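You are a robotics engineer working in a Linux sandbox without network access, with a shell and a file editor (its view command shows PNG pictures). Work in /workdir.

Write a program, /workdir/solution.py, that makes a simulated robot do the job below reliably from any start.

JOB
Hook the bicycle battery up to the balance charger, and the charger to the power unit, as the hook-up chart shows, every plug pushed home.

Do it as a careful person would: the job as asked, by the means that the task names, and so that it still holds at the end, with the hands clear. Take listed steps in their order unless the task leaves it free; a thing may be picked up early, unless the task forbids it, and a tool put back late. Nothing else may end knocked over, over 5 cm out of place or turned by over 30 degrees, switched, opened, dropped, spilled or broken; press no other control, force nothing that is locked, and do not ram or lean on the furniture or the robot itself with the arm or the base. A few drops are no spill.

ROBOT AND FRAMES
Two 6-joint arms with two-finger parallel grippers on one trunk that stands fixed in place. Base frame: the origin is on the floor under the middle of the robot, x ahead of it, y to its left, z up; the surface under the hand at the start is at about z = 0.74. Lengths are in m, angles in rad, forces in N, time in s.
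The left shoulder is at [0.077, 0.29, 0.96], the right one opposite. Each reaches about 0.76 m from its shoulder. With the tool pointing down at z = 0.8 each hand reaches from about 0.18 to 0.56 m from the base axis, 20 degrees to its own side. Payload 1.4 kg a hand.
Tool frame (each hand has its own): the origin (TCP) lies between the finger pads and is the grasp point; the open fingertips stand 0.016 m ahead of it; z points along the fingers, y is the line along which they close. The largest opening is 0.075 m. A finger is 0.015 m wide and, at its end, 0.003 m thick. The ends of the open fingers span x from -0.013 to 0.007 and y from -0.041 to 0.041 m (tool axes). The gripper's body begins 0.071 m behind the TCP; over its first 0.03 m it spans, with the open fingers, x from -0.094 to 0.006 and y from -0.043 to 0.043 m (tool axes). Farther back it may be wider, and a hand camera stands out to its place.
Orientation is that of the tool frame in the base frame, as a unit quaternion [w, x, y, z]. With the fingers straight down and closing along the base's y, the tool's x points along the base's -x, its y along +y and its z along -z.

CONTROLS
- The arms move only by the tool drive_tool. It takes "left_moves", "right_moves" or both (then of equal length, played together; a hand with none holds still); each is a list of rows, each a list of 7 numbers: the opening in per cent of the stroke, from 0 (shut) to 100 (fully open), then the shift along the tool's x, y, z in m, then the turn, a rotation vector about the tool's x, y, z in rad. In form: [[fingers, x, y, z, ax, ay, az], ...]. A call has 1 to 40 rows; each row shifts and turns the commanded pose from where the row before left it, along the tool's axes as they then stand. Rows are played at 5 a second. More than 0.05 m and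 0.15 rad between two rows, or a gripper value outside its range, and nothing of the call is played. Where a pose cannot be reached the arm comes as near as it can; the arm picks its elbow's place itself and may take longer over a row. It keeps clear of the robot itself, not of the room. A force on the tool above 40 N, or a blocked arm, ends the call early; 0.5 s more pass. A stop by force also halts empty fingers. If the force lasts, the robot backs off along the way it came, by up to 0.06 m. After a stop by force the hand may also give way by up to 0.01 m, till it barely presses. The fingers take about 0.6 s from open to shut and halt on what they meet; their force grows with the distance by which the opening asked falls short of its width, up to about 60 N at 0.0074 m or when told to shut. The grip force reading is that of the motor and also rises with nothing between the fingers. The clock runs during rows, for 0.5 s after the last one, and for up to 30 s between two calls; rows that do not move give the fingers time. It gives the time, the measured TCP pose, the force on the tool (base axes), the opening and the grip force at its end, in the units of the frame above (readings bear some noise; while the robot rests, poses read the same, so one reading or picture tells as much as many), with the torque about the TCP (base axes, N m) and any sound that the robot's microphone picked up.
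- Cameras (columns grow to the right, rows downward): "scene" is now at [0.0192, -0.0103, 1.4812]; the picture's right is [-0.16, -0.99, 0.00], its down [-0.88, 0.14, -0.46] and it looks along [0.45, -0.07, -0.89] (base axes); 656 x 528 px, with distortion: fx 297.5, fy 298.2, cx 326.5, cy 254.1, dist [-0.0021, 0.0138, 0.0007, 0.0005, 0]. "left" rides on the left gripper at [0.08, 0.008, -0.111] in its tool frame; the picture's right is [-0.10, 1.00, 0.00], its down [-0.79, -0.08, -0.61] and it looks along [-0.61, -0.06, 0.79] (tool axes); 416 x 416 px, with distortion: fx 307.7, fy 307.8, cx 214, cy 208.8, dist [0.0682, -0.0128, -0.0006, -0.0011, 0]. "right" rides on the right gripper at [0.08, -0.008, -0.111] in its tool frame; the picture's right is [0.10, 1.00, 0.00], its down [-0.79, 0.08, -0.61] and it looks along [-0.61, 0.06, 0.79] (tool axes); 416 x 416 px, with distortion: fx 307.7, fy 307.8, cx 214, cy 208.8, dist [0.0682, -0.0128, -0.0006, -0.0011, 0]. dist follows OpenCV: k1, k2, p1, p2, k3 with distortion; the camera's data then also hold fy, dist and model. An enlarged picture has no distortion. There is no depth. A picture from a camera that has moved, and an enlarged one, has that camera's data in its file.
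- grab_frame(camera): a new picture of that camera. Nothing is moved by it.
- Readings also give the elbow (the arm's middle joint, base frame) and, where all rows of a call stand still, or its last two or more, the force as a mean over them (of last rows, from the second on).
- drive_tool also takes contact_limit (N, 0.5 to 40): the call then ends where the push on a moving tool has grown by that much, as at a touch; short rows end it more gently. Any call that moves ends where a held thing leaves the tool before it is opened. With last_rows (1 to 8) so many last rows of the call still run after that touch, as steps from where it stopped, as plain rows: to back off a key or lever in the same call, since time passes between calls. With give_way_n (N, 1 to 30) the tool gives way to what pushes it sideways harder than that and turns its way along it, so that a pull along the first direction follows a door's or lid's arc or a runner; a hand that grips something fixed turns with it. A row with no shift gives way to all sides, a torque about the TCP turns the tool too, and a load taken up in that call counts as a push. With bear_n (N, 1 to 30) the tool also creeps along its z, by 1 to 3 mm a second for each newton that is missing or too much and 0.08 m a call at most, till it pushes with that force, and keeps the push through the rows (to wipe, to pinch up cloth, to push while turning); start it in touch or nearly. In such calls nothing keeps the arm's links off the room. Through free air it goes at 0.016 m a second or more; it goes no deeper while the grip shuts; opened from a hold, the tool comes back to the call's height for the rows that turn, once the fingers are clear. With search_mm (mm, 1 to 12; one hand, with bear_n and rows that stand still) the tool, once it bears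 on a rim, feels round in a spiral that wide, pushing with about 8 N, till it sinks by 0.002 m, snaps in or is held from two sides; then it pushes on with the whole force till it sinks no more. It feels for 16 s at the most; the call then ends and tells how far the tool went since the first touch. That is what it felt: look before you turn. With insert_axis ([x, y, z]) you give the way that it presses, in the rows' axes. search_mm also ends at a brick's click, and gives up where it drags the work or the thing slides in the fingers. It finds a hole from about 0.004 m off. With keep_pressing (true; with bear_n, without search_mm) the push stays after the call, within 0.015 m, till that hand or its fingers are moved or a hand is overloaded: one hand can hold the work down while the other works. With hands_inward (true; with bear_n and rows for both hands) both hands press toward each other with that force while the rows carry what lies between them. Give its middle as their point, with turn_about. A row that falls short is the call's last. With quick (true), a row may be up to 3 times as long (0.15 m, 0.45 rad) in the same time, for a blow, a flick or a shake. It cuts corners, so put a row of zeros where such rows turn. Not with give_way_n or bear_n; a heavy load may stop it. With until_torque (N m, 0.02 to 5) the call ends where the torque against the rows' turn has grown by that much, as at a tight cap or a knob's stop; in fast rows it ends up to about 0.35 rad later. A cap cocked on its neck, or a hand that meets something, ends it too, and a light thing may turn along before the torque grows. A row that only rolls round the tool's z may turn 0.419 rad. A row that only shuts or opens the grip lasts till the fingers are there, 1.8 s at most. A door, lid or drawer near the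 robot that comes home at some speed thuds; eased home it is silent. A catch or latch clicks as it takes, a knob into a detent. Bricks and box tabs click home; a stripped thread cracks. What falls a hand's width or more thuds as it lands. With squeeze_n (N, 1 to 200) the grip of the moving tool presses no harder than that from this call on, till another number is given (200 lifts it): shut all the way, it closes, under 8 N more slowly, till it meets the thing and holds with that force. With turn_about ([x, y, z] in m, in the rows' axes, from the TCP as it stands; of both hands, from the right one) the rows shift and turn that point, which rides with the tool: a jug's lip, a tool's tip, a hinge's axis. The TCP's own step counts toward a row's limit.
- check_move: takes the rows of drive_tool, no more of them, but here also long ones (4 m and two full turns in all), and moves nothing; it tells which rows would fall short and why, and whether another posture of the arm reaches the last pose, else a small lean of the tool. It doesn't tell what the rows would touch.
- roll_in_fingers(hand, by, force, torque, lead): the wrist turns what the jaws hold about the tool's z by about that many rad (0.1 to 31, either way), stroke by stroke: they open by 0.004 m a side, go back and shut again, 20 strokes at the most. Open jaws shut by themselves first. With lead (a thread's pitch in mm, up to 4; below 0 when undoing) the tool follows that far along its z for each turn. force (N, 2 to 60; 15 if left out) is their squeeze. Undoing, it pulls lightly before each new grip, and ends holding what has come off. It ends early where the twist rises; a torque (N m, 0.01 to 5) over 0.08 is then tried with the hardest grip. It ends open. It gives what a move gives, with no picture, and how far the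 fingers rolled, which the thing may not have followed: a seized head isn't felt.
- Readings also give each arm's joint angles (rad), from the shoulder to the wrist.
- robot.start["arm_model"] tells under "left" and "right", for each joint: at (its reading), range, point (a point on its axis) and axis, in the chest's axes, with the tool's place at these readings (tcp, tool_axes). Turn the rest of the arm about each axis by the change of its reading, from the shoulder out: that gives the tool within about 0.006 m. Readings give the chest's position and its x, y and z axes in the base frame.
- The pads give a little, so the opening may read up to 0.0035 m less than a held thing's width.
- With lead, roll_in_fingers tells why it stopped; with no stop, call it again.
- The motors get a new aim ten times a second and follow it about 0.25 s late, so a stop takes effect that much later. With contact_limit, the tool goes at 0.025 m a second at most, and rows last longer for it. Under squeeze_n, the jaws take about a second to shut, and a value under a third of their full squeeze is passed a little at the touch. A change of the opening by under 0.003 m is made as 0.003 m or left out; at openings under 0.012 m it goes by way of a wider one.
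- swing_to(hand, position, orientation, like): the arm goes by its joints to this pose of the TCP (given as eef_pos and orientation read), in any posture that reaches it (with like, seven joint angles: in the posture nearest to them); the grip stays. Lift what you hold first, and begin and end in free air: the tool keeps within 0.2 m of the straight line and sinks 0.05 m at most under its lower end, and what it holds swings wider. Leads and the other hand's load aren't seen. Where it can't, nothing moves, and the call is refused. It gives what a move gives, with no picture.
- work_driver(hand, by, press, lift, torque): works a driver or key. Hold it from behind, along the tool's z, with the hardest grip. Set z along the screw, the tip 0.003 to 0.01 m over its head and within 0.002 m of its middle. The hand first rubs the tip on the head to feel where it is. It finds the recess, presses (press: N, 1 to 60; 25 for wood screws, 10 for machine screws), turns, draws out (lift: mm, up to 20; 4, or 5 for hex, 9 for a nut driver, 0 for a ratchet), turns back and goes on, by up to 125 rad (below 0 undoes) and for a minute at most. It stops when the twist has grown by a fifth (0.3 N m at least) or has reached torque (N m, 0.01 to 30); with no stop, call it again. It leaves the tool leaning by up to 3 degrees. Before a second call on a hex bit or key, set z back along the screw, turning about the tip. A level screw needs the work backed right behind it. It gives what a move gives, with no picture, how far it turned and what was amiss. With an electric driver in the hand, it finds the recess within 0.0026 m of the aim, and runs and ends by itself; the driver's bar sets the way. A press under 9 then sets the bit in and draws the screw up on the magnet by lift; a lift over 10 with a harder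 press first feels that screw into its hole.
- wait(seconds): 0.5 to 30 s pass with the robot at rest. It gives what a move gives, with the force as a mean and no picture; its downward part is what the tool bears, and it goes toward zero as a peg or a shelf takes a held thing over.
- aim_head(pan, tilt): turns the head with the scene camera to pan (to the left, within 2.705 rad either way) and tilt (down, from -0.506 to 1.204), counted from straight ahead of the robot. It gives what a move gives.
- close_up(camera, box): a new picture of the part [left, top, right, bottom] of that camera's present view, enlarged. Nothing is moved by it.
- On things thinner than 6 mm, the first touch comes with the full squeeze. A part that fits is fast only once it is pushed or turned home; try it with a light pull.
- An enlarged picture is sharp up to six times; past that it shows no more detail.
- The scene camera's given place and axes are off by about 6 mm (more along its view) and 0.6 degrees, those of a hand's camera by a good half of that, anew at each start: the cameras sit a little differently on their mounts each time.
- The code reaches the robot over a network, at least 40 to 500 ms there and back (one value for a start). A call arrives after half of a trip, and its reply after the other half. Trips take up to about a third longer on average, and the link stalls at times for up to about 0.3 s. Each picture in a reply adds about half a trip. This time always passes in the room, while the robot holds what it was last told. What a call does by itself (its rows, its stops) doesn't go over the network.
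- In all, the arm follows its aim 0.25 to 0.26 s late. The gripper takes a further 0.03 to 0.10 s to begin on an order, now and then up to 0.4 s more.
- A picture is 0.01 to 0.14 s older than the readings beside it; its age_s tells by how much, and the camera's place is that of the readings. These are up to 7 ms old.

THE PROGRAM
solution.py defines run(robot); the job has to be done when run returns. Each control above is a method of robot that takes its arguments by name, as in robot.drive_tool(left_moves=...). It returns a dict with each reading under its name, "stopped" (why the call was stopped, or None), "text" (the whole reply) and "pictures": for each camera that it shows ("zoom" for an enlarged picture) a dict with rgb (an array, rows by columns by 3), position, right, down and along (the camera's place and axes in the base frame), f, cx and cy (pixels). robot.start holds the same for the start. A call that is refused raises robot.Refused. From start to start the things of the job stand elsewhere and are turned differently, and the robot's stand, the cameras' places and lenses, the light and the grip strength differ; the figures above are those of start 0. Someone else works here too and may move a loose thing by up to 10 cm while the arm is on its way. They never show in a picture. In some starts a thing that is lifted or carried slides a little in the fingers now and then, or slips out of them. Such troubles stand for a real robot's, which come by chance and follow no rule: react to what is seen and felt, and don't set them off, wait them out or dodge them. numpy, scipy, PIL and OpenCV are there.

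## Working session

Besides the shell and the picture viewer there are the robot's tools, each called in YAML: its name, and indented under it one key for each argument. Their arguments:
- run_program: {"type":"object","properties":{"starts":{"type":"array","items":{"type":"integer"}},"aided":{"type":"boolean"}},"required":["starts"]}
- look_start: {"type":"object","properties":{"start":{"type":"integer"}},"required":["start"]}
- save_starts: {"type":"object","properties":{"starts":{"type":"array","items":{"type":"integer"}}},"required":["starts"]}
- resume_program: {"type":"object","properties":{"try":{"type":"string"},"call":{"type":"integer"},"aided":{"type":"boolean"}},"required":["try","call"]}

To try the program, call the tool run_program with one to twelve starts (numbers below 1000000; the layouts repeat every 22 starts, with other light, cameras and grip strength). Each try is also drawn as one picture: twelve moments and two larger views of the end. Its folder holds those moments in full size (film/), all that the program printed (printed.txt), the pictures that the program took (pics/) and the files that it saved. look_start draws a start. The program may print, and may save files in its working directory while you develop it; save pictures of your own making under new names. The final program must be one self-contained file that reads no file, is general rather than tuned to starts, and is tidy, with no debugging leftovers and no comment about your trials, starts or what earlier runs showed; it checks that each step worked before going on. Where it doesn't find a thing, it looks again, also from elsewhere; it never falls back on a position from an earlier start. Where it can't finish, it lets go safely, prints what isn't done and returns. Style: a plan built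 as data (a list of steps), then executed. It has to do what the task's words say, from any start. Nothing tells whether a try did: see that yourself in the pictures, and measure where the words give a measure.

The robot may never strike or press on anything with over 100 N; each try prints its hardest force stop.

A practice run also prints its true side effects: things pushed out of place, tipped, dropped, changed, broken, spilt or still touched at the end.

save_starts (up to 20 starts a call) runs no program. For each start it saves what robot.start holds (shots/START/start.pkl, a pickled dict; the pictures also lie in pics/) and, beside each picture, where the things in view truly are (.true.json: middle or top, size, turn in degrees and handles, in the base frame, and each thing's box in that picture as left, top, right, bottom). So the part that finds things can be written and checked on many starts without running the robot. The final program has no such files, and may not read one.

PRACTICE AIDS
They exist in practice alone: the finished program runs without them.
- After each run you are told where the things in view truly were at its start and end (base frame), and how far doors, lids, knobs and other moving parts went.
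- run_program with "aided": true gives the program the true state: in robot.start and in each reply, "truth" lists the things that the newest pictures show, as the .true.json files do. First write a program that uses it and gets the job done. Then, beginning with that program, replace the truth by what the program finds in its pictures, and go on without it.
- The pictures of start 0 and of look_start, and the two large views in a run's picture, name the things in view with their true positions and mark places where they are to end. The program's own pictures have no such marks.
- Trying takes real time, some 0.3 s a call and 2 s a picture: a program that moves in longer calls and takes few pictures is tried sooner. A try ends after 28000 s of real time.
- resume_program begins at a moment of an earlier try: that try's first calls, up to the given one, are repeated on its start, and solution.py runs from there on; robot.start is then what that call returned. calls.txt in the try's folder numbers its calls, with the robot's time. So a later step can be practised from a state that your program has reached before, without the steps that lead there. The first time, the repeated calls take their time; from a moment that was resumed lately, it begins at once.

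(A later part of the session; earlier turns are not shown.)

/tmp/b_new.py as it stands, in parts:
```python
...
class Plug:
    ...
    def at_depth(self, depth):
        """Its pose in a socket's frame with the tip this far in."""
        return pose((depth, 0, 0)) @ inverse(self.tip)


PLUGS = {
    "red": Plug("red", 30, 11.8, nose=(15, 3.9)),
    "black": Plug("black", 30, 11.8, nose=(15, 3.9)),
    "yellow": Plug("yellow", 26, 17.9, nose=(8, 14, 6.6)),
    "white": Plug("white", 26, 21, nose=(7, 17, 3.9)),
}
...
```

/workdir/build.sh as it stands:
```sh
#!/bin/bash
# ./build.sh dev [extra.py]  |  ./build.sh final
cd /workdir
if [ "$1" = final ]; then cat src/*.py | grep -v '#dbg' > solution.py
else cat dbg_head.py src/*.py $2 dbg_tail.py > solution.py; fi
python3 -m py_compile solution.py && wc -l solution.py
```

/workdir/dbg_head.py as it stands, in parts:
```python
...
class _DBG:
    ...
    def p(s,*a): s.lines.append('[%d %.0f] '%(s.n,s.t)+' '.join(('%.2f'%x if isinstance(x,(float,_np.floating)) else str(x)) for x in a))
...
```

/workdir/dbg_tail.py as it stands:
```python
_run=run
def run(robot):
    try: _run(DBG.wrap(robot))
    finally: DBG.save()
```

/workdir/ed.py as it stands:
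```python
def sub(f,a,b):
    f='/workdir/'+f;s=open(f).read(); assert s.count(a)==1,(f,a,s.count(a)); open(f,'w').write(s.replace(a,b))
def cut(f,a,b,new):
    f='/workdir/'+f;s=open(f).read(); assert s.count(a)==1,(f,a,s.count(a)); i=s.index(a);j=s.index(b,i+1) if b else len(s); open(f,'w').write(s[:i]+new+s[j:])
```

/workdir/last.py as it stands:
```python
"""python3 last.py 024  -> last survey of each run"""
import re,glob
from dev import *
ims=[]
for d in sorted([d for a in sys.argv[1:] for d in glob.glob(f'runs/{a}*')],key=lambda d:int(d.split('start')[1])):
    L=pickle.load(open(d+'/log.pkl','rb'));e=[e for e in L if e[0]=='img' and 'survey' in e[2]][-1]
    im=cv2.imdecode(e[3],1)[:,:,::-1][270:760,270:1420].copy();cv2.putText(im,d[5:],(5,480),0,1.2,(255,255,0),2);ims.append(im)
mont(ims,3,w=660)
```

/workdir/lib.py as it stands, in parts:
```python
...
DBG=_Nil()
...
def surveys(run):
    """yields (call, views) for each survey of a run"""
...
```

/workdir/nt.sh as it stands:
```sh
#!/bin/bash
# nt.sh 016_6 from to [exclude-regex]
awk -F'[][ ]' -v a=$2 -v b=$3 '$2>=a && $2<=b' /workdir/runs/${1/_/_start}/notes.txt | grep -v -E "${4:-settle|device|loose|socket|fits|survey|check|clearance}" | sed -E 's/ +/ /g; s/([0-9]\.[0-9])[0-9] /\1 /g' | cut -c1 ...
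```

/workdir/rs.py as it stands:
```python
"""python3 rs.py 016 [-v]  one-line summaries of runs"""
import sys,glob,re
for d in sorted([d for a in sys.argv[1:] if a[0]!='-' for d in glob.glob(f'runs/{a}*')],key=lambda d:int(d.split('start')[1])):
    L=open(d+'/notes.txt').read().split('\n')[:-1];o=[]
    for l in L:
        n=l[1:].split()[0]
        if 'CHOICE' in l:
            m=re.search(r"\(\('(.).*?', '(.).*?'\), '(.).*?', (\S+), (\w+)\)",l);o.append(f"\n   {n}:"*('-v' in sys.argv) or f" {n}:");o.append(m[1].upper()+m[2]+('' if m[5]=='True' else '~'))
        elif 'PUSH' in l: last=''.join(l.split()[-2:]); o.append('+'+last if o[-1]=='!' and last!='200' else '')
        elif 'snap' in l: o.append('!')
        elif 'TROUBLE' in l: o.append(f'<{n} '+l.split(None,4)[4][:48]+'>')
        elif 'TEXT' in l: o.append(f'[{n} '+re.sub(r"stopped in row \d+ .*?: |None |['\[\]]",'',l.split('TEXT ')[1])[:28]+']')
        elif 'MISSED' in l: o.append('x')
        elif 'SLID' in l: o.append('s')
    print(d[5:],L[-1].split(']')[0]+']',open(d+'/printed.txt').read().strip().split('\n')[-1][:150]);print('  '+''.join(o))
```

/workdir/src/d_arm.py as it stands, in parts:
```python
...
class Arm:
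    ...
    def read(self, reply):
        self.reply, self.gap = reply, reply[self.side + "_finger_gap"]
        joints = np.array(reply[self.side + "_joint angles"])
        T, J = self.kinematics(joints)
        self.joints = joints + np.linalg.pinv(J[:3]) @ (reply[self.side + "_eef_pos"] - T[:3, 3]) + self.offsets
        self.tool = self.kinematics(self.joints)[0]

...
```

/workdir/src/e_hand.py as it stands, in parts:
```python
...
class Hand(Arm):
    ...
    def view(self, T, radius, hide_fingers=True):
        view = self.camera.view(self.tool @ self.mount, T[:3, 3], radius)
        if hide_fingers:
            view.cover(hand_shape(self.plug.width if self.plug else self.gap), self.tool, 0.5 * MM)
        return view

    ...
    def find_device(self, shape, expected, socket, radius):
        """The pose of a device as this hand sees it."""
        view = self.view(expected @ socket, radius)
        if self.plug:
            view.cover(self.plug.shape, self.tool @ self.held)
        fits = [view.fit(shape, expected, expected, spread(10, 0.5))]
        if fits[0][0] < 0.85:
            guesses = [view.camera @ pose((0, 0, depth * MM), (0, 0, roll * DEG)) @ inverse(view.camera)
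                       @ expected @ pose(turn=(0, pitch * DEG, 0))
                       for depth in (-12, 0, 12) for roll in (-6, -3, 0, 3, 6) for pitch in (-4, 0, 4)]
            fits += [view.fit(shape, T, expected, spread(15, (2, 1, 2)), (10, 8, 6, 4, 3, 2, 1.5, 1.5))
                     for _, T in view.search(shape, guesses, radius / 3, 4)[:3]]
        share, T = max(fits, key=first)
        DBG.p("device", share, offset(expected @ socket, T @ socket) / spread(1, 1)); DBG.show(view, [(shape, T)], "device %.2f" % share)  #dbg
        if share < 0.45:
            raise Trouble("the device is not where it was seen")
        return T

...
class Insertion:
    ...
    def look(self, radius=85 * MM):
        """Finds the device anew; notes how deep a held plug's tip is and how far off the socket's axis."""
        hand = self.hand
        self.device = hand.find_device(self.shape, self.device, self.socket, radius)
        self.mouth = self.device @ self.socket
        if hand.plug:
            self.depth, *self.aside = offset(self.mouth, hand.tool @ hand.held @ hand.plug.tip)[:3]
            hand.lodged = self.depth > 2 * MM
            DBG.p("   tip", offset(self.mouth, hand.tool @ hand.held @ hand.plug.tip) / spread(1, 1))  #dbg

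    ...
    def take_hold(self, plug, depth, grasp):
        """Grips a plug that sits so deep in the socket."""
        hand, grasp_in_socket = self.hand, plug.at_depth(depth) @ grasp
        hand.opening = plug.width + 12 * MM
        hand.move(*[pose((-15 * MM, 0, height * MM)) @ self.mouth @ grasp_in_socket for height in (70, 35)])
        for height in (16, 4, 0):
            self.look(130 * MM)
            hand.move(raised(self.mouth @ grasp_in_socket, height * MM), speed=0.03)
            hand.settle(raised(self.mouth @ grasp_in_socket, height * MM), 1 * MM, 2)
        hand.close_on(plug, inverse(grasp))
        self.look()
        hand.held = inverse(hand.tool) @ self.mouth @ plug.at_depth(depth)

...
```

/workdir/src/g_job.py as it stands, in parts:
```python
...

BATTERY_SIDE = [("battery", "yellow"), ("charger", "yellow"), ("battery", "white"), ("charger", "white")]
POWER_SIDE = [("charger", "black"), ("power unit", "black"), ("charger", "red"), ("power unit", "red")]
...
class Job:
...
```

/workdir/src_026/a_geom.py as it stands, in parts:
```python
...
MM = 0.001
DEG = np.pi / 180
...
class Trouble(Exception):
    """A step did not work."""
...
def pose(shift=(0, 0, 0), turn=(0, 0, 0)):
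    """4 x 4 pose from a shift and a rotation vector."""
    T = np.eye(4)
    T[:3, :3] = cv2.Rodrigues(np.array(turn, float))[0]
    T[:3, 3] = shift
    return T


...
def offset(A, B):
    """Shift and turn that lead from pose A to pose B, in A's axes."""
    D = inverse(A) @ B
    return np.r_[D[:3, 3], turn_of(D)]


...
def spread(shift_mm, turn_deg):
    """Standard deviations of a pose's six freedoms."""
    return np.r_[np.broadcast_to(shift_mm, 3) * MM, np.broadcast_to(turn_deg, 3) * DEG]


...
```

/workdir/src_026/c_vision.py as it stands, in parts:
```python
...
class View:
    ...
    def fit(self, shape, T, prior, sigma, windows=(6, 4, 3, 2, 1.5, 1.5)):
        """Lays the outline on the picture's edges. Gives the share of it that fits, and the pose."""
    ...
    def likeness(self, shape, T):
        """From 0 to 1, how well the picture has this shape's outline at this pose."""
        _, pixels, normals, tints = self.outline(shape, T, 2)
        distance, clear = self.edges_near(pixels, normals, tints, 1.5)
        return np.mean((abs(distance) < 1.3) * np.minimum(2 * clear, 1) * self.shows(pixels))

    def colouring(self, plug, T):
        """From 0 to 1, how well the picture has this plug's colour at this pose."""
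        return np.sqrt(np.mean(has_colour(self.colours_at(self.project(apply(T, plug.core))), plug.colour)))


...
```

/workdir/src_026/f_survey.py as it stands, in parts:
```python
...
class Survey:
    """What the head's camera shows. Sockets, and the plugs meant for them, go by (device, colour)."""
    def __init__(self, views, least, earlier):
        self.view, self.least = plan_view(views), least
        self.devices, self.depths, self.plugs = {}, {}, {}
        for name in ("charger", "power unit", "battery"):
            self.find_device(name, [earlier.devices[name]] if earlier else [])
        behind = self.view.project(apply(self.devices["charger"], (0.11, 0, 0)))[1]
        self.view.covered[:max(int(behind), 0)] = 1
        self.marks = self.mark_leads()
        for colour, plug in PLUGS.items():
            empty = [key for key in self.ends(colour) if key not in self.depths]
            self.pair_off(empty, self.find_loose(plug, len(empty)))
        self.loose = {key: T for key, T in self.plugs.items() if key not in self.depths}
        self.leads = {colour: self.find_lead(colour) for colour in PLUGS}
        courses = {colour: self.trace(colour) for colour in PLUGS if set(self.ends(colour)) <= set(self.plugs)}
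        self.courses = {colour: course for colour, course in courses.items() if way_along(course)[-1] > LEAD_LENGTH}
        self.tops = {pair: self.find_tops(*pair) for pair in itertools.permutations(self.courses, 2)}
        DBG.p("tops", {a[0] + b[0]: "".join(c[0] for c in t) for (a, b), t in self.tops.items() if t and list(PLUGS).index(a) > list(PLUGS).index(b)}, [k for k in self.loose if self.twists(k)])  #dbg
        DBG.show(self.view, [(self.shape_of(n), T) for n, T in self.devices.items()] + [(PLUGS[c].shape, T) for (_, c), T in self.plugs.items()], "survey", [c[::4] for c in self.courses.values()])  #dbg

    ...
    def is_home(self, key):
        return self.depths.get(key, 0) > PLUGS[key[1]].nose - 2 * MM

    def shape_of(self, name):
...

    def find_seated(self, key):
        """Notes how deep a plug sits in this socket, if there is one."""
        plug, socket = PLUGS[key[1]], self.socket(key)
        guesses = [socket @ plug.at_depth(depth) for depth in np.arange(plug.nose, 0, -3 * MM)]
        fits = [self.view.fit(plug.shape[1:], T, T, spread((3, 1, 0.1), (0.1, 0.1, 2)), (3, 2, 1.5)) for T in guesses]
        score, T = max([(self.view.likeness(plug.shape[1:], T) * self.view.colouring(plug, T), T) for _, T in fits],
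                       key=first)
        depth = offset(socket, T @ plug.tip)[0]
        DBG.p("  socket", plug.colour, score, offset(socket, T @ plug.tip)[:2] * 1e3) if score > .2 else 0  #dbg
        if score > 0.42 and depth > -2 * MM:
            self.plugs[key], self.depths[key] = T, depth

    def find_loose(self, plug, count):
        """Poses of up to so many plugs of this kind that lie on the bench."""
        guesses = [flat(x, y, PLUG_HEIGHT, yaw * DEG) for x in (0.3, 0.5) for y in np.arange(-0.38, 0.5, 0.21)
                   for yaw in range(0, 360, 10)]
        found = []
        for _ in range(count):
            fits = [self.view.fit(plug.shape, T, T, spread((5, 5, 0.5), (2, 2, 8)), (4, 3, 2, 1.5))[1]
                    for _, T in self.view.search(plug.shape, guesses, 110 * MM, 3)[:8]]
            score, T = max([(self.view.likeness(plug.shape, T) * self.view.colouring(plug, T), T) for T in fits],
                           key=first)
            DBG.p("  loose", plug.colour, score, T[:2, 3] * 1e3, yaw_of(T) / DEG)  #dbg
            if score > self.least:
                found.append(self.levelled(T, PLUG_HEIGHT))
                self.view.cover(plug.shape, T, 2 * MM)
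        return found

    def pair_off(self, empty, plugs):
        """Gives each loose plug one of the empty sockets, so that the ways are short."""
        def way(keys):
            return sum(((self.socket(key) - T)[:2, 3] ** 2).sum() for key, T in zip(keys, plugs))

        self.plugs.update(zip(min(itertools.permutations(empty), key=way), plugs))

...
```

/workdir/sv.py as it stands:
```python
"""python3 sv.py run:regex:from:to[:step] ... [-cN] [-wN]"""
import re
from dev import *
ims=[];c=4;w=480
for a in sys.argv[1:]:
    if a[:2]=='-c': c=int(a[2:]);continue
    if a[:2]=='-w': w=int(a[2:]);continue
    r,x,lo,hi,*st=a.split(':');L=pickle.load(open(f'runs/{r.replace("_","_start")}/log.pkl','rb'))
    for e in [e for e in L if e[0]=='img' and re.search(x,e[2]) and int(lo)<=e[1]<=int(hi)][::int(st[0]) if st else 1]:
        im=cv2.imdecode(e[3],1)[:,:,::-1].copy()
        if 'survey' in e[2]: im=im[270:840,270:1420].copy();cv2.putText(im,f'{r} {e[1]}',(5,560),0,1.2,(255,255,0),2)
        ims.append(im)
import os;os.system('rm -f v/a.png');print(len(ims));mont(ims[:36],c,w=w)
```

View /workdir/v/a.png

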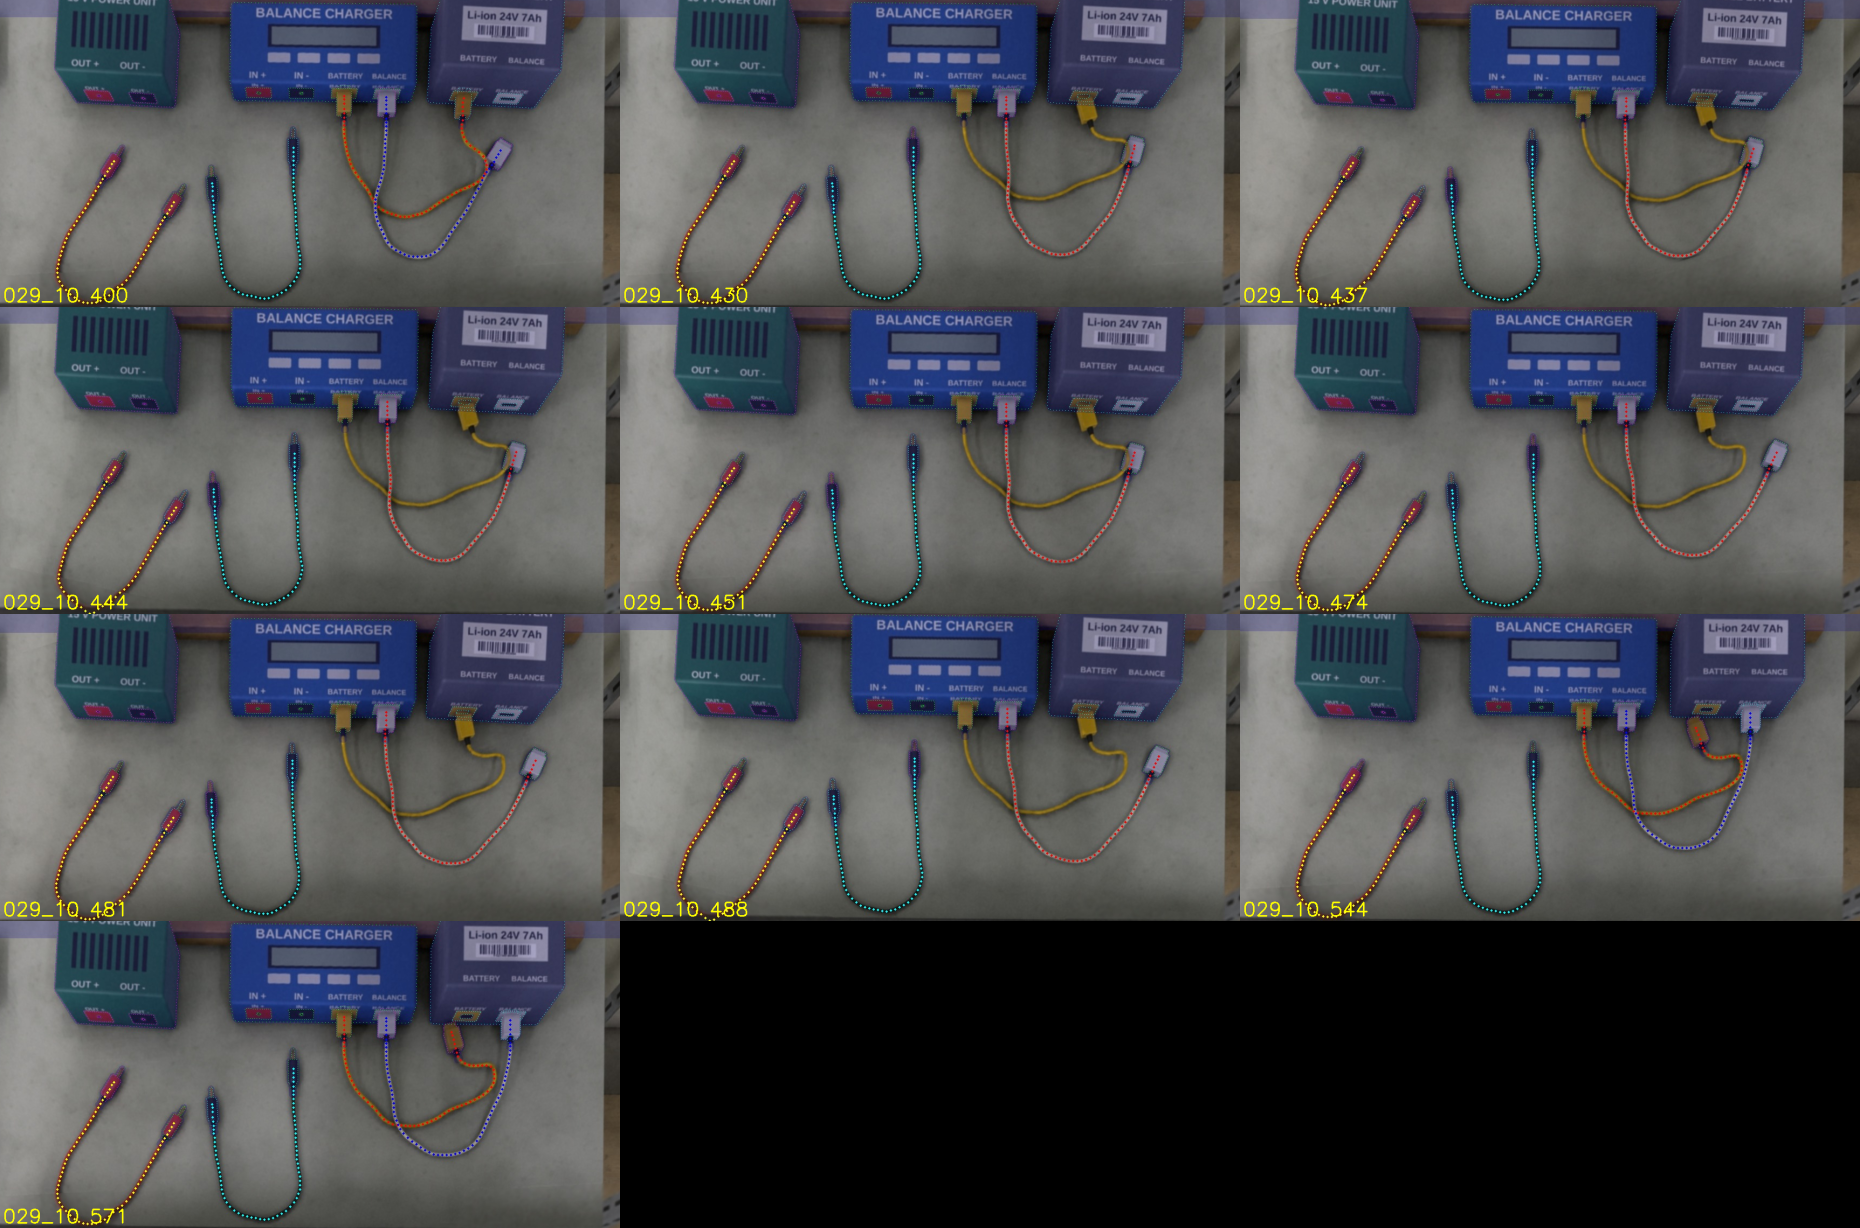

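```bash
cd /workdir && ./nt.sh 029_10 400 431 | grep -v "settle\|fits\|loose [rb]" | cut -c1-170; python3 sv.py '029_10:plug:401:425' '029_10:device:495:503' -c5 -w380
```

```text
[400 597] tops {'wy': 'w'} []
[400 597] efforts [('bw', 3.97)]
[401 597] CHOICE (('battery', 'white'), 'right', 0.012, False) tilt 30.0 cost 0.8 space 7.2 [ 382.7 -250.66] -31.7 -> [ 391.3 -270.66]
[401 597] INJECT plug elsewhere
[403 608] plug 0.8 [ 29.7 -18.8 -1.3 -0.1 0.7 -16.79]
[407 614] plug 0.6 [ 1.9 -0.0 0.7 -0.0 -0.2 0.08]
[410 619] plug 0.6 [ 2.4 -0.2 -1.0 0.2 0.0 1.01]
[410 619] grasp miss [-1.7 3.8 10.8 -0.3 -0.5 0.05]
[414 622] plug 0.6 [ 1.1 0.4 0.8 -0.3 -0.1 0.1 ]
[417 626] plug 0.6 [ 0.1 -0.9 -0.3 -0.1 -0.1 -0.76]
[417 626] grasp miss [ 2.8 2.4 0.1 0.2 -0.4 0.91]
[419 629] gap 20.20
[430 645] tops {} []
6
```

View /workdir/v/a.png

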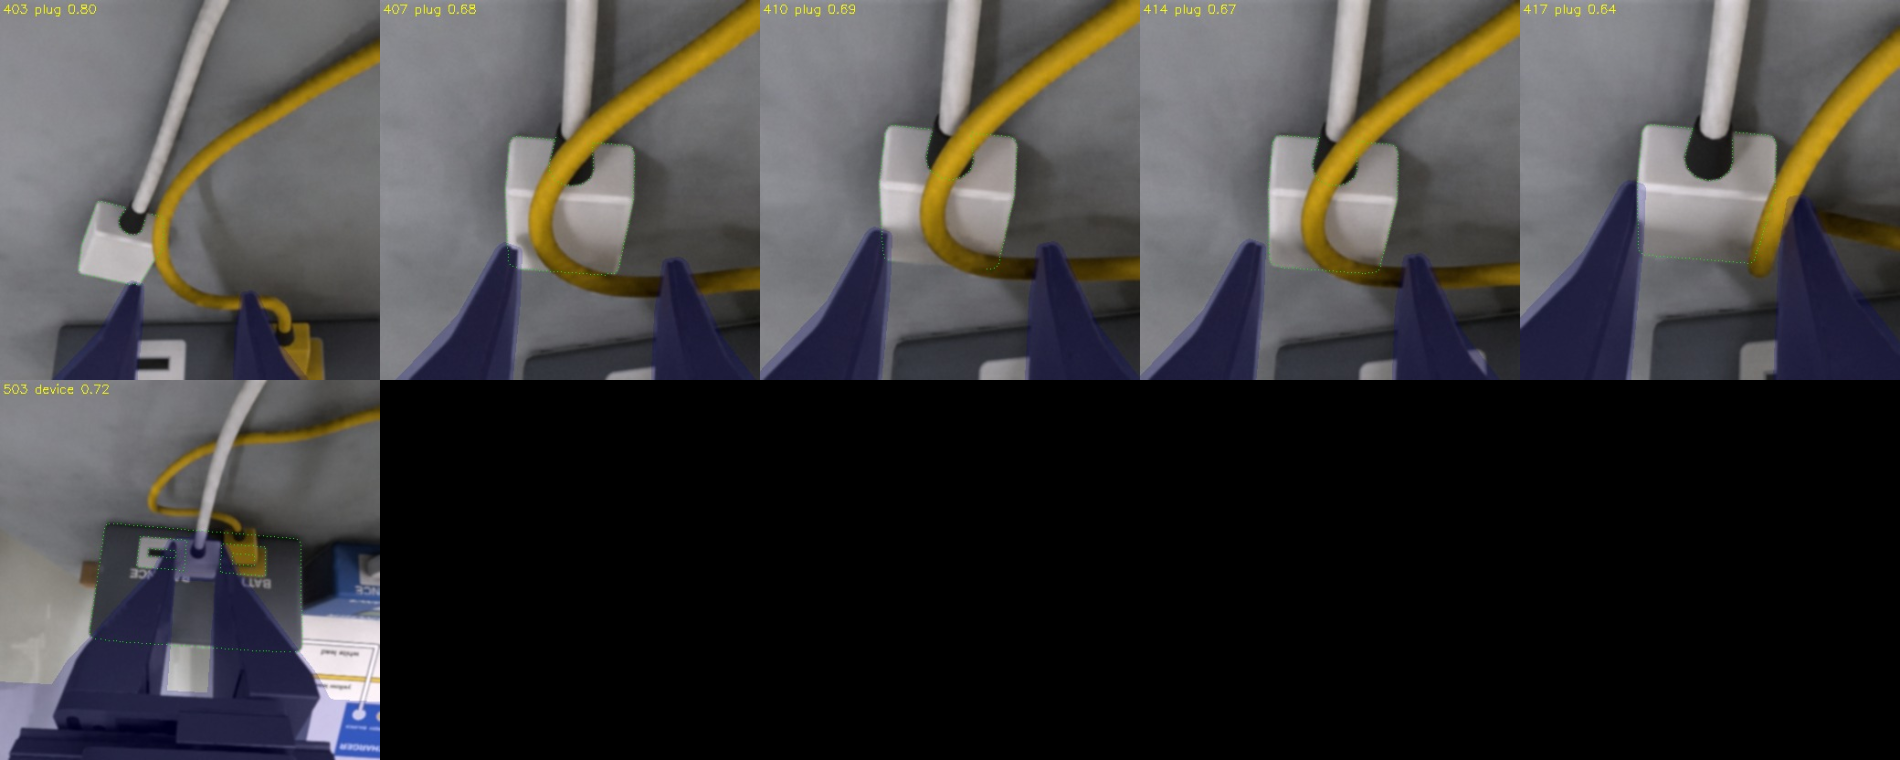

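```bash
cd /workdir && python3 - <<'E'
import glob,numpy as np
np.set_printoptions(precision=1,suppress=True)
A={0:[],1:[]};odd=0
for f in glob.glob('runs/02[0456]*/notes.txt'):
    L=open(f).read().split('\n')
    for l,m in zip(L,L[1:]):
        if '] device' in l: A[int(int(l[1:].split()[0])>25)].append([float(x) for x in l.split('[')[2].split(']')[0].split()])
        if 'snap' in l and 'PUSH' not in m: print(f,l,m)
for k in A: print(k,len(A[k]),np.sort(abs(np.array(A[k])),0)[-3:,:3].T)
E
grep "] device" runs/029_start10/notes.txt | awk -F'[][ ]+' '$2>=209 && $2<=262 {printf "%s:%s ",$2,$5}'; echo; grep "] device" runs/029_start1/notes.txt | awk -F'[][ ]+' '$2>=149 && $2<=200 {printf "%s:%s ",$2,$5}'; echo;  cat runs/02[0456]*/notes.txt | grep "] device" | awk -F'[][ ]+' '$2<=25 {print $5}' | sort | head -4 | xargs;  cat runs/020*/notes.txt | grep "] device" | awk -F'[][ ]+' '{print $5}' | sort | head -6 | xargs; cat t4.py | head -30
```

```text
0 95 [[19.4 20.  23.1]
 [22.8 23.4 27. ]
 [18.3 23.3 23.4]]
1 3720 [[18.6 18.6 41.7]
 [12.3 12.8 13.2]
 [ 8.1  9.4 16.2]]
211:0.59 217:0.62 219:0.70 221:0.67 223:0.69 225:0.75 228:0.74 230:0.74 232:0.75 234:0.70 236:0.71 238:0.68 241:0.69 247:0.59 249:0.71 251:0.71 253:0.74 255:0.76 258:0.71 260:0.72 
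151:0.68 156:0.63 158:0.67 160:0.68 162:0.69 164:0.75 167:0.76 169:0.76 171:0.77 173:0.76 175:0.76 178:0.71 187:0.59 189:0.68 191:0.75 193:0.69 195:0.75 198:0.76 200:0.76 
0.85 0.92 0.93 0.94
0.62 0.78 0.79 0.79 0.79 0.81
"""python3 t4.py run[:call,call] ...  offline survey with crossings; caches to /tmp/sv"""
import lib,os
from lib import *
import time
os.makedirs('/tmp/sv',exist_ok=True);ims=[]
def get(run,n,views,S):
    f=f'/tmp/sv/{run}_{n}.pkl'
    if os.path.exists(f):
        d=pickle.load(open(f,'rb'));S=Survey.__new__(Survey);S.view=plan_view(views);S.devices,S.depths,S.plugs=d
        for name,T in S.devices.items(): S.view.cover(S.shape_of(name),T)
        S.view.covered[:max(int(S.view.project(apply(S.devices["charger"],(0.11,0,0)))[1]),0)]=1
        S.marks=S.mark_leads();S.loose={k:T for k,T in S.plugs.items() if k not in S.depths}
        for k,T in S.loose.items(): S.view.cover(PLUGS[k[1]].shape,T,2*MM)
        S.leads={c:S.find_lead(c) for c in PLUGS}
        S.courses={c:S.trace(c) for c in PLUGS if set(S.ends(c))<=set(S.plugs)};S.courses={c:p for c,p in S.courses.items() if way_along(p)[-1]>LEAD_LENGTH}
        S.tops={p:S.find_tops(*p) for p in itertools.permutations(S.courses,2)}
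        return S
    S=Survey(views,.55,S);pickle.dump((S.devices,S.depths,S.plugs),open(f,'wb'));return S
def tops(S): return ','.join(a[0]+b[0]+':'+''.join(c[0] for c in t) for (a,b),t in S.tops.items() if t and list(PLUGS).index(a)>list(PLUGS).index(b))+''.join('*'+k[0][0].upper()+k[1][0] for k in S.loose if S.twists(k))+('?' if len(S.courses)<4 else '')
def draw(S,txt):
    im=np.clip(S.view.rgb*1.2,0,255).astype(np.uint8)
    for c in S.courses.values(): cv2.polylines(im,[S.view.project(c).round().astype(np.int32)],False,(0,255,0),1)
    u,v=S.view.project(S.devices['charger'][:3,3]).astype(int);im=im[v-20:v+430,max(u-520,0):u+480].copy();cv2.putText(im,txt,(5,440),0,1.1,(0,255,255),2);return im
if __name__=='__main__':
  for arg in sys.argv[1:]:
    run,_,calls=arg.partition(':');run=run.replace('_','_start');S=None;o=[]
    for i,(n,views) in enumerate(surveys(run)):
        if calls=='f' and i: break
        if calls and calls!='f' and str(n) not in calls.split(','): continue
        try: S=get(run,n,views,S)
```

```bash
cd /workdir && PYTHONPATH=. python3 - <<'E'
from ed import *
sub('src/e_hand.py',"""for pitch in (-4, 0, 4)]
""","""for pitch in (-4, 0, 4)]
            guesses += [expected @ pose((0, aside * MM, 0)) for aside in (-100, -55, 55, 100)]
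""")
sub('src/e_hand.py',"        if share < 0.45:\n            raise Trouble(\"the device is not","        if share < 0.5:\n            raise Trouble(\"the device is not")
sub('src/e_hand.py',"""        self.mouth = self.device @ self.socket
        if hand.plug:""","""        if abs(offset(self.mouth, self.device @ self.socket)[1]) > 30 * MM:
            raise Trouble("the device has been moved")
        self.mouth = self.device @ self.socket
        if hand.plug:""")
sub('src/e_hand.py',"hand.opening = plug.width + 12 * MM","hand.opening = plug.width + 22 * MM")
sub('src/f_survey.py',"""            self.pair_off(empty, self.find_loose(plug, len(empty)))
""","""            loose = self.find_loose(plug, len(empty))
            if len(loose) < len(empty):
                empty = [key for key in empty if not self.find_seated(key, yaws=(-21, -14, -7, 7, 14, 21))]
            self.pair_off(empty, loose)
""")
cut('src/f_survey.py',"    def find_seated(self, key):","    def find_loose",'''    def find_seated(self, key, yaws=(0,)):
        """Tells whether a plug sits in this socket at one of these angles, and notes how deep."""
        plug, socket = PLUGS[key[1]], self.socket(key)
        guesses = [socket @ pose(turn=(0, 0, yaw * DEG)) @ plug.at_depth(depth)
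                   for depth in np.arange(plug.nose, 0, -3 * MM) for yaw in yaws]
        fits = [self.view.fit(plug.shape[1:], T, T, spread((3, 1, 0.1), (0.1, 0.1, 2)), (3, 2, 1.5)) for T in guesses]
        score, T = max([(self.view.likeness(plug.shape[1:], T) * self.view.colouring(plug, T), T) for _, T in fits],
                       key=first)
        depth = offset(socket, T @ plug.tip)[0]
        DBG.p("  socket", plug.colour, score, offset(socket, T @ plug.tip) / spread(1, 1)) if score > .2 else 0  #dbg
        if score > 0.42 and depth > -2 * MM:
            self.plugs[key], self.depths[key] = T, depth
        return key in self.depths

''')
E
cat > /tmp/t8.py <<'E'
import lib
from lib import *
np.set_printoptions(precision=1,suppress=True)
lib.DBG=type('D',(),dict(p=lambda s,*a:print(*a) if 'yellow' in a[1:2] else 0,show=lambda *a:0))()
S=None
for n,v in surveys('029_start10'):
    if n in (430,437,481): S=Survey(v,.55,S);print(n,S.depths)
E
PYTHONPATH=. python3 /tmp/t8.py | cut -c1-200
```

```text
Traceback (most recent call last):
  File "/tmp/t8.py", line 1, in <module>
    import lib
  File "/workdir/lib.py", line 2, in <module>
    for _f in sorted(glob.glob('/workdir/src/*.py')): exec(compile(open(_f).read(),_f,'exec'))
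                                                      ~~~~^^^^^^^^^^^^^^^^^^^^^^^^^^^^^^^^^^^^
  File "/workdir/src/a_geom.py", line 5, in <module>
    import cv2
ModuleNotFoundError: No module named 'cv2'
```

```bash
cd /workdir && cp /tmp/t8.py t8.py && python3 t8.py | cut -c1-200
```

```text
  socket yellow 0.8092518950700784 [ 8.3 -0.2  0.  -0.   0.   0. ]
  socket yellow 0.809263075186436 [ 8.3 -0.2  0.  -0.   0.   0. ]
  socket yellow 0.2963811201478492 [ 5.2 -2.9  0.  -0.  -0.  -1.9]
  socket yellow 0.30871687940044445 [ 5.2 -2.9  0.  -0.  -0.  -1.9]
  loose yellow 0.3874855664497635 [383.8 443. ] -0.16500927658614323
  socket yellow 0.65 [ 2.3  0.7  0.   0.   0.  16.9]
430 {('charger', 'yellow'): np.float64(0.008263584418683079), ('charger', 'white'): np.float64(0.006912223561307829), ('battery', 'yellow'): np.float64(0.0022800810248695402)}
  socket yellow 0.8112542823279639 [ 8.4 -0.3  0.  -0.   0.  -0.1]
  socket yellow 0.8112717125596358 [ 8.4 -0.3  0.  -0.   0.  -0.1]
  socket yellow 0.2509930460626988 [ 5.5 -2.5  0.  -0.  -0.  -1.5]
  socket yellow 0.250853453957602 [ 4.8 -1.8  0.   0.  -0.  -1.1]
  loose yellow 0.4076587474430667 [396.7 443.8] 177.20704247211643
  socket yellow 0.6708860759493671 [ 2.1  1.4 -0.   0.  -0.  19.2]
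437 {('charger', 'yellow'): np.float64(0.008378067630201602), ('charger', 'white'): np.float64(0.006993187165594383), ('battery', 'yellow'): np.float64(0.002144971695726583)}
  socket yellow 0.8037711485738825 [ 8.3 -0.2  0.  -0.   0.  -0. ]
  socket yellow 0.8039722732981687 [ 8.3 -0.2  0.  -0.   0.  -0. ]
  socket yellow 0.33944640120119696 [ 5.6 -2.2  0.   0.  -0.  -1.1]
  socket yellow 0.33938112027742007 [ 5.6 -2.2  0.   0.  -0.  -1. ]
  loose yellow 0.3824970637875499 [396.7 444. ] 177.40768839233743
  socket yellow 0.6875 [ 1.   0.8 -0.  -0.  -0.  13.7]
481 {('charger', 'yellow'): np.float64(0.008307734581890214), ('charger', 'white'): np.float64(0.006990292144195831), ('battery', 'yellow'): np.float64(0.00104925617789009)}
```

```bash
cd /workdir && PYTHONPATH=. python3 - <<'E'
from ed import *
sub('src/f_survey.py',"""        return self.depths.get(key, 0) > PLUGS[key[1]].nose - 2 * MM
""","""        deep = self.depths.get(key, 0) > PLUGS[key[1]].nose - 2 * MM
        return deep and abs(offset(self.socket(key), self.plugs[key])[5]) < 7 * DEG
""")
sub('src/g_job.py',"""BATTERY_SIDE = [""","""# The hook-up chart has each lead join the two sockets of its colour.
BATTERY_SIDE = [""")
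E
cat > inj2.py <<'E'

_N=collections.Counter()
_o=Job.plug_in
def plug_in(s,key,ins):
    _N[key]+=1
    if key[0]=='charger' and _N[key]==1:
        print('INJECT',DBG.n);ins.device=pose((0,.054 if key[1]=='black' else -.054,0))@ins.device;ins.mouth=ins.device@ins.socket
    return _o(s,key,ins)
Job.plug_in=plug_in
E
./build.sh dev inj2.py
```

```text
1402 solution.py
```

resume_program:
  try: "029_start10"
  call: 437

```text
start 10: the program crashed; ended at 657 s after 0 calls; force stops 0; side effects: none; picture: runs/030_start10/film.png
truly, at the start (base frame, m): red lead middle [0.255, 0.256, 0.743]; red plug middle [0.374, 0.238, 0.746], turned -122.0 degrees; red plug middle [0.324, 0.158, 0.746], turned -122.0 degrees; black lead middle [0.24, 0.056, 0.743]; black plug middle [0.346, 0.111, 0.746], turned -86.0 degrees; black plug middle [0.353, 0.017, 0.746], turned -86.0 degrees; yellow lead middle [0.264, -0.107, 0.747]; yellow plug middle [0.358, -0.044, 0.746], turned -95.0 degrees; yellow plug middle [0.349, -0.138, 0.746], turned -95.0 degrees; white lead middle [0.231, -0.222, 0.743]; white plug middle [0.295, -0.124, 0.746], turned -56.0 degrees; white plug middle [0.347, -0.202, 0.746], turned -56.0 degrees; grey bicycle battery middle [0.496, -0.238, 0.78], turned -91.0 degrees; green power unit middle [0.498, 0.223, 0.775], turned -92.0 degrees; blue balance charger middle [0.505, -0.03, 0.761], turned -90.0 degrees; teal cell middle [0.265, 0.423, 0.755], turned -90.0 degrees
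truly, at the end (base frame, m): red lead middle [0.255, 0.256, 0.743]; red plug middle [0.374, 0.238, 0.746], turned -122.0 degrees; red plug middle [0.324, 0.158, 0.746], turned -122.0 degrees; black lead middle [0.264, 0.044, 0.743]; black plug middle [0.346, 0.111, 0.746], turned -86.0 degrees; black plug middle [0.397, 0.007, 0.746], turned -89.0 degrees; yellow lead middle [0.368, -0.17, 0.751]; yellow plug middle [0.447, -0.057, 0.761], turned -90.0 degrees; yellow plug middle [0.441, -0.213, 0.76], turned -72.0 degrees; white lead middle [0.32, -0.176, 0.746]; white plug middle [0.446, -0.111, 0.761], turned -90.0 degrees; white plug middle [0.394, -0.278, 0.746], turned -105.0 degrees; teal cell middle [0.265, 0.423, 0.755], turned -90.0 degrees; teal cell middle [0.265, 0.459, 0.755], turned -90.0 degrees; teal cell middle [0.265, 0.495, 0.755], turned -90.0 degrees; teal cell middle [0.265, 0.531, 0.755], turned -90.0 degrees
Traceback (most recent call last):
  File "solution.py", line 1401, in run
    try: _run(DBG.wrap(robot))
         ~~~~^^^^^^^^^^^^^^^^^
  File "solution.py", line 1375, in run
    job = Job(robot)
  File "solution.py", line 1169, in __init__
    self.robot, self.head = robot, Camera(robot, "scene")
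                                   ~~~~~~^^^^^^^^^^^^^^^^
  File "solution.py", line 403, in __init__
    self.robot, self.name, self.lens = robot, name, robot.start["pictures"][name]
                                                    ~~~~~~~~~~~~~~~~~~~~~~~^^^^^^
KeyError: 'scene'
```

```bash
cd /workdir && python3 - <<'E'
import pickle,json,numpy as np
s=pickle.load(open('shots/10/start.pkl','rb'))
open('inj3.py','w').write(open('inj2.py').read()+'''
_i=Job.__init__
def _init(s,robot):
    for c in ('scene','left','right'): robot.start['pictures'].update(robot.grab_frame(camera=c)['pictures'])
    robot.start.update({k:v for k,v in robot.wait(seconds=.5).items() if k!='pictures'})
    robot.start.setdefault('arm_model',%s)
    robot.start.setdefault('chest position',%s)
    _i(s,robot);s.pushed_home|={('charger','yellow'),('charger','white'),('battery','yellow')}
Job.__init__=_init
'''%(json.dumps(s['arm_model'],default=lambda a:a.tolist()),list(s['chest position'])))
E
./build.sh dev inj3.py
```

```text
1411 solution.py
```

resume_program:
  try: "029_start10"
  call: 437

```text
start 10: the program crashed; ended at 658 s after 4 calls; force stops 0; side effects: none; picture: runs/031_start10/film.png
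truly, at the start (base frame, m): red lead middle [0.255, 0.256, 0.743]; red plug middle [0.374, 0.238, 0.746], turned -122.0 degrees; red plug middle [0.324, 0.158, 0.746], turned -122.0 degrees; black lead middle [0.24, 0.056, 0.743]; black plug middle [0.346, 0.111, 0.746], turned -86.0 degrees; black plug middle [0.353, 0.017, 0.746], turned -86.0 degrees; yellow lead middle [0.264, -0.107, 0.747]; yellow plug middle [0.358, -0.044, 0.746], turned -95.0 degrees; yellow plug middle [0.349, -0.138, 0.746], turned -95.0 degrees; white lead middle [0.231, -0.222, 0.743]; white plug middle [0.295, -0.124, 0.746], turned -56.0 degrees; white plug middle [0.347, -0.202, 0.746], turned -56.0 degrees; grey bicycle battery middle [0.496, -0.238, 0.78], turned -91.0 degrees; green power unit middle [0.498, 0.223, 0.775], turned -92.0 degrees; blue balance charger middle [0.505, -0.03, 0.761], turned -90.0 degrees; teal cell middle [0.265, 0.423, 0.755], turned -90.0 degrees
truly, at the end (base frame, m): red lead middle [0.255, 0.256, 0.743]; red plug middle [0.374, 0.238, 0.746], turned -122.0 degrees; red plug middle [0.324, 0.158, 0.746], turned -122.0 degrees; black lead middle [0.264, 0.044, 0.743]; black plug middle [0.346, 0.111, 0.746], turned -86.0 degrees; black plug middle [0.397, 0.007, 0.746], turned -89.0 degrees; yellow lead middle [0.368, -0.17, 0.751]; yellow plug middle [0.447, -0.057, 0.761], turned -90.0 degrees; yellow plug middle [0.441, -0.213, 0.76], turned -72.0 degrees; white lead middle [0.32, -0.176, 0.746]; white plug middle [0.446, -0.111, 0.761], turned -90.0 degrees; white plug middle [0.394, -0.278, 0.746], turned -105.0 degrees; teal cell middle [0.265, 0.423, 0.755], turned -90.0 degrees; teal cell middle [0.265, 0.459, 0.755], turned -90.0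 degrees; teal cell middle [0.265, 0.495, 0.755], turned -90.0 degrees; teal cell middle [0.265, 0.531, 0.755], turned -90.0 degrees
n_path("solution.py")["run"](Robot())
  File "solution.py", line 1410, in run
    try: _run(DBG.wrap(robot))
         ~~~~^^^^^^^^^^^^^^^^^
  File "solution.py", line 1375, in run
    job = Job(robot)
  File "solution.py", line 1404, in _init
    robot.start.setdefault('arm_model',{"left": {"at": [0.58835, 0.35605, 0.0, 1.43588, 1.3439, 1.58197, 0.58573], "range": [[-2.58309, 3.01942], [-1.53589, 2.05949], [0.0, 0.0], [0.03491, 3.05433], [-1.53589, 1.53589], [0.03491, 3.10669], [-2.05949, 2.05949]], "point": [[0.06, 0.3, -0.0409], [0.0766, 0.2889, 0.0], [0.0766, 0.2889, 0.0], [0.1532, 0.2378, 0.2474], [0.363, 0.0979, 0.2522], [0.3962, 0.0757, 0.1785], [0.3637, 0.0978, 0.143]], "axis": [[0.0, 0.0, -1.0], [0.555, 0.8319, 0.0], [0.0, 0.0, 0.0], [0.555, 0.8319, 0.0], [0.555, 0.8319, 0.0], [0.8319, -0.555, 0.0058], [-0.0111, -0.0061, 0.9999]], "slides": [false, false, false, false, false, false, false], "tcp": [0.3212, 0.0988, 0.0115], "tool_axes": [[-0.9999, 0.0026, -0.0111], [0.0026, 1.0, 0.0062], [0.0111, 0.0061, -0.9999]]}, "right": {"at": [0.4777, 0.16493, 0.0, 1.68058, 1.28753, 1.56416, 0.48101], "range": [[-2.58309, 3.01942], [-1.53589, 2.05949], [0.0, 0.0], [0.03491, 3.05433], [-1.53589, 1.53589], [0.03491, 3.10669], [-2.05949, 2.05949]], "point": [[0.06, -0.3, -0.0409], [0.0777, -0.2908, 0.0], [0.0777, -0.2908, 0.0], [0.1162, -0.2709, 0.2604], [0.3401, -0.155, 0.2517], [0.3758, -0.1365, 0.1781], [0.3409, -0.1544, 0.1424]], "axis": [[0.0, 0.0, 1.0], [-0.4597, 0.8881, 0.0], [0.0, 0.0, 0.0], [-0.4597, 0.8881, 0.0], [-0.4597, 0.8881, 0.0], [-0.888, -0.4597, -0.0086], [0.0046, 0.0099, -0.9999]], "slides": [false, false, false, false, false,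 false, false], "tcp": [0.2975, -0.1529, 0.0112], "tool_axes": [[-1.0, 0.0033, -0.0046], [0.0033, 0.9999, 0.0099], [0.0046, 0.0099, -0.9999]]}})
                                                                                                                                                                                                                                                                                                                                                                                                                                                                                                                                                                                                                                           ^^^^^
NameError: name 'false' is not defined. Did you mean: 'False'?
```

```bash
cd /workdir && sed -i 's/false/False/g' inj3.py && ./build.sh dev inj3.py
```

```text
1411 solution.py
```

resume_program:
  try: "029_start10"
  call: 437

```text
start 10: the program ran to its end; ended at 1256 s after 441 calls; force stops 0; side effects: none; picture: runs/032_start10/film.png
truly, at the start (base frame, m): red lead middle [0.255, 0.256, 0.743]; red plug middle [0.374, 0.238, 0.746], turned -122.0 degrees; red plug middle [0.324, 0.158, 0.746], turned -122.0 degrees; black lead middle [0.24, 0.056, 0.743]; black plug middle [0.346, 0.111, 0.746], turned -86.0 degrees; black plug middle [0.353, 0.017, 0.746], turned -86.0 degrees; yellow lead middle [0.264, -0.107, 0.747]; yellow plug middle [0.358, -0.044, 0.746], turned -95.0 degrees; yellow plug middle [0.349, -0.138, 0.746], turned -95.0 degrees; white lead middle [0.231, -0.222, 0.743]; white plug middle [0.295, -0.124, 0.746], turned -56.0 degrees; white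 plug middle [0.347, -0.202, 0.746], turned -56.0 degrees; grey bicycle battery middle [0.496, -0.238, 0.78], turned -91.0 degrees; green power unit middle [0.498, 0.223, 0.775], turned -92.0 degrees; blue balance charger middle [0.505, -0.03, 0.761], turned -90.0 degrees; teal cell middle [0.265, 0.423, 0.755], turned -90.0 degrees
truly, at the end (base frame, m): red lead middle [0.349, 0.152, 0.75]; red plug middle [0.449, 0.249, 0.761], turned -90.0 degrees; red plug middle [0.449, 0.051, 0.761], turned -90.0 degrees; black lead middle [0.348, 0.095, 0.75]; black plug middle [0.449, 0.193, 0.761], turned -90.0 degrees; black plug middle [0.449, -0.003, 0.761], turned -90.0 degrees; yellow lead middle [0.364, -0.161, 0.751]; yellow plug middle [0.447, -0.057, 0.761], turned -90.0 degrees; yellow plug middle [0.447, -0.213, 0.76], turned -90.0 degrees; white lead middle [0.343, -0.188, 0.75]; white plug middle [0.446, -0.111, 0.761], turned -90.0 degrees; white plug middle [0.446, -0.269, 0.761], turned -90.0 degrees; teal cell middle [0.265, 0.423, 0.755], turned -90.0 degrees; teal cell middle [0.265, 0.459, 0.755], turned -90.0 degrees; teal cell middle [0.265, 0.495, 0.755], turned -90.0 degrees; teal cell middle [0.265, 0.531, 0.755], turned -90.0 degrees
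INJECT 175
shift_plug: the device has been moved
INJECT 340
shift_plug: the device has been moved
All eight plugs are home.
```

```bash
cd /workdir; ls runs | tail -4; ls src; python3 rs.py 032 | cut -c1-700; grep -n "PUSH\|snap\|pop\|CHOICE\|TROUBLE\|blocked" runs/032_start10/notes.txt | head -24 | cut -c1-170; python3 last.py 032
```

```text
029_start8
030_start10
031_start10
032_start10
a_geom.py
b_shapes.py
c_vision.py
d_arm.py
e_hand.py
f_survey.py
g_job.py
032_start10 [441 1255] All eight plugs are home.
   36:By[50 heard: pop] 68:By! 96:Bw~ 119:Bw! 163:Cb<177 the device has been moved> 188:Cb!+202 235:Pr!+202 282:Cr~ 305:Pb~ 328:Cr<342 the device has been moved> 353:Cr! 397:Pb!
59:[36 696] CHOICE (('battery', 'yellow'), 'right', 0, True) tilt 38.00 cost 0.44 space 48.40 [ 432.32 -210.32] 16.18 -> [ 437.36 -203.74]
69:[50 718]    TEXT None ['heard: pop']
73:[52 720] PUSH 8 0
76:[54 724] PUSH 14 0
79:[56 728] PUSH 20 0
82:[58 735] PUSH 20 2
105:[68 742] CHOICE (('battery', 'yellow'), 'right', 0, True) tilt 38.00 cost 0.59 space 53.39 [ 433.37 -207.97] -1.93 -> [ 438.89 -208.33]
117:[83 765] PUSH 8 0
120:[85 768] PUSH 14 0
123:[87 772]    TEXT None ['heard: snap']
124:[87 772] PUSH 20 0
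145:[96 780] CHOICE (('battery', 'white'), 'right', 0.012, False) tilt 30.00 cost 0.83 space 6.83 [ 385.86 -270.95] -16.46 -> [ 392.06 -290.95]
173:[119 813] CHOICE (('battery', 'white'), 'right', 0, True) tilt 38.00 cost 0.43 space 21.38 [ 388.51 -289.27] -21.56 -> [ 438.2  -264.39]
198:[150 853] PUSH 8 0
201:[152 857] PUSH 14 0
204:[154 861]    TEXT None ['heard: snap']
205:[154 861] PUSH 20 0
228:[163 868] CHOICE (('charger', 'black'), 'left', 0, True) tilt 30.00 cost 0.49 space 60.15 [385.76  10.67] 0.21 -> [437.3    0.38]
237:[177 894] TROUBLE shift_plug the device has been moved
259:[188 906] CHOICE (('charger', 'black'), 'right', 0, True) tilt 30.00 cost 0.51 space 29.05 [388.61  82.5 ] 16.14 -> [437.3    0.37]
285:[220 948] PUSH 8 0
288:[222 952] PUSH 14 0
291:[224 955] PUSH 20 0
294:[226 961]    TEXT None ['heard: snap']
```

```bash
cd /workdir && diff -r src_026 src | cut -c1-170
```

```text
diff -r src_026/d_arm.py src/d_arm.py
139a140,143
>     def relax(self, kept=0.0):
>         """Takes off the load where the tool stands, but for this share of it."""
>         self.ramp(kept * self.aim + (1 - kept) * (self.joints + self.sag))
> 
diff -r src_026/e_hand.py src/e_hand.py
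46a47
>             guesses += [expected @ pose((0, aside * MM, 0)) for aside in (-100, -55, 55, 100)]
51c52
<         if share < 0.45:
---
>         if share < 0.5:
114a116
>         self.relax(kept=0.3)
135c137
<         self.ramp(self.joints + self.sag)
---
>         self.relax()
158a161,162
>         if abs(offset(self.mouth, self.device @ self.socket)[1]) > 30 * MM:
>             raise Trouble("the device has been moved")
201c205
<         hand.opening = plug.width + 12 * MM
---
>         hand.opening = plug.width + 22 * MM
diff -r src_026/f_survey.py src/f_survey.py
92c92,95
<             self.pair_off(empty, self.find_loose(plug, len(empty)))
---
>             loose = self.find_loose(plug, len(empty))
>             if len(loose) < len(empty):
>                 empty = [key for key in empty if not self.find_seated(key, yaws=(-21, -14, -7, 7, 14, 21))]
>             self.pair_off(empty, loose)
117c120,121
<         return self.depths.get(key, 0) > PLUGS[key[1]].nose - 2 * MM
---
>         deep = self.depths.get(key, 0) > PLUGS[key[1]].nose - 2 * MM
>         return deep and abs(offset(self.socket(key), self.plugs[key])[5]) < 7 * DEG
248,249c252,253
<     def find_seated(self, key):
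<         """Notes how deep a plug sits in this socket, if there is one."""
---
>     def find_seated(self, key, yaws=(0,)):
>         """Tells whether a plug sits in this socket at one of these angles, and notes how deep."""
251c255,256
<         guesses = [socket @ plug.at_depth(depth) for depth in np.arange(plug.nose, 0, -3 * MM)]
---
>         guesses = [socket @ pose(turn=(0, 0, yaw * DEG)) @ plug.at_depth(depth)
>                    for depth in np.arange(plug.nose, 0, -3 * MM) for yaw in yaws]
256c261
<         DBG.p("  socket", plug.colour, score, offset(socket, T @ plug.tip)[:2] * 1e3) if score > .2 else 0  #dbg
---
>         DBG.p("  socket", plug.colour, score, offset(socket, T @ plug.tip) / spread(1, 1)) if score > .2 else 0  #dbg
258a264
>         return key in self.depths
diff -r src_026/g_job.py src/g_job.py
4a5
> # The hook-up chart has each lead join the two sockets of its colour.
111c112
<         for rise in (0, 0, 1.2 * MM, -1.2 * MM):
---
>         for rise in (0, 0.5 * MM, 1.3 * MM, -1.2 * MM):
```

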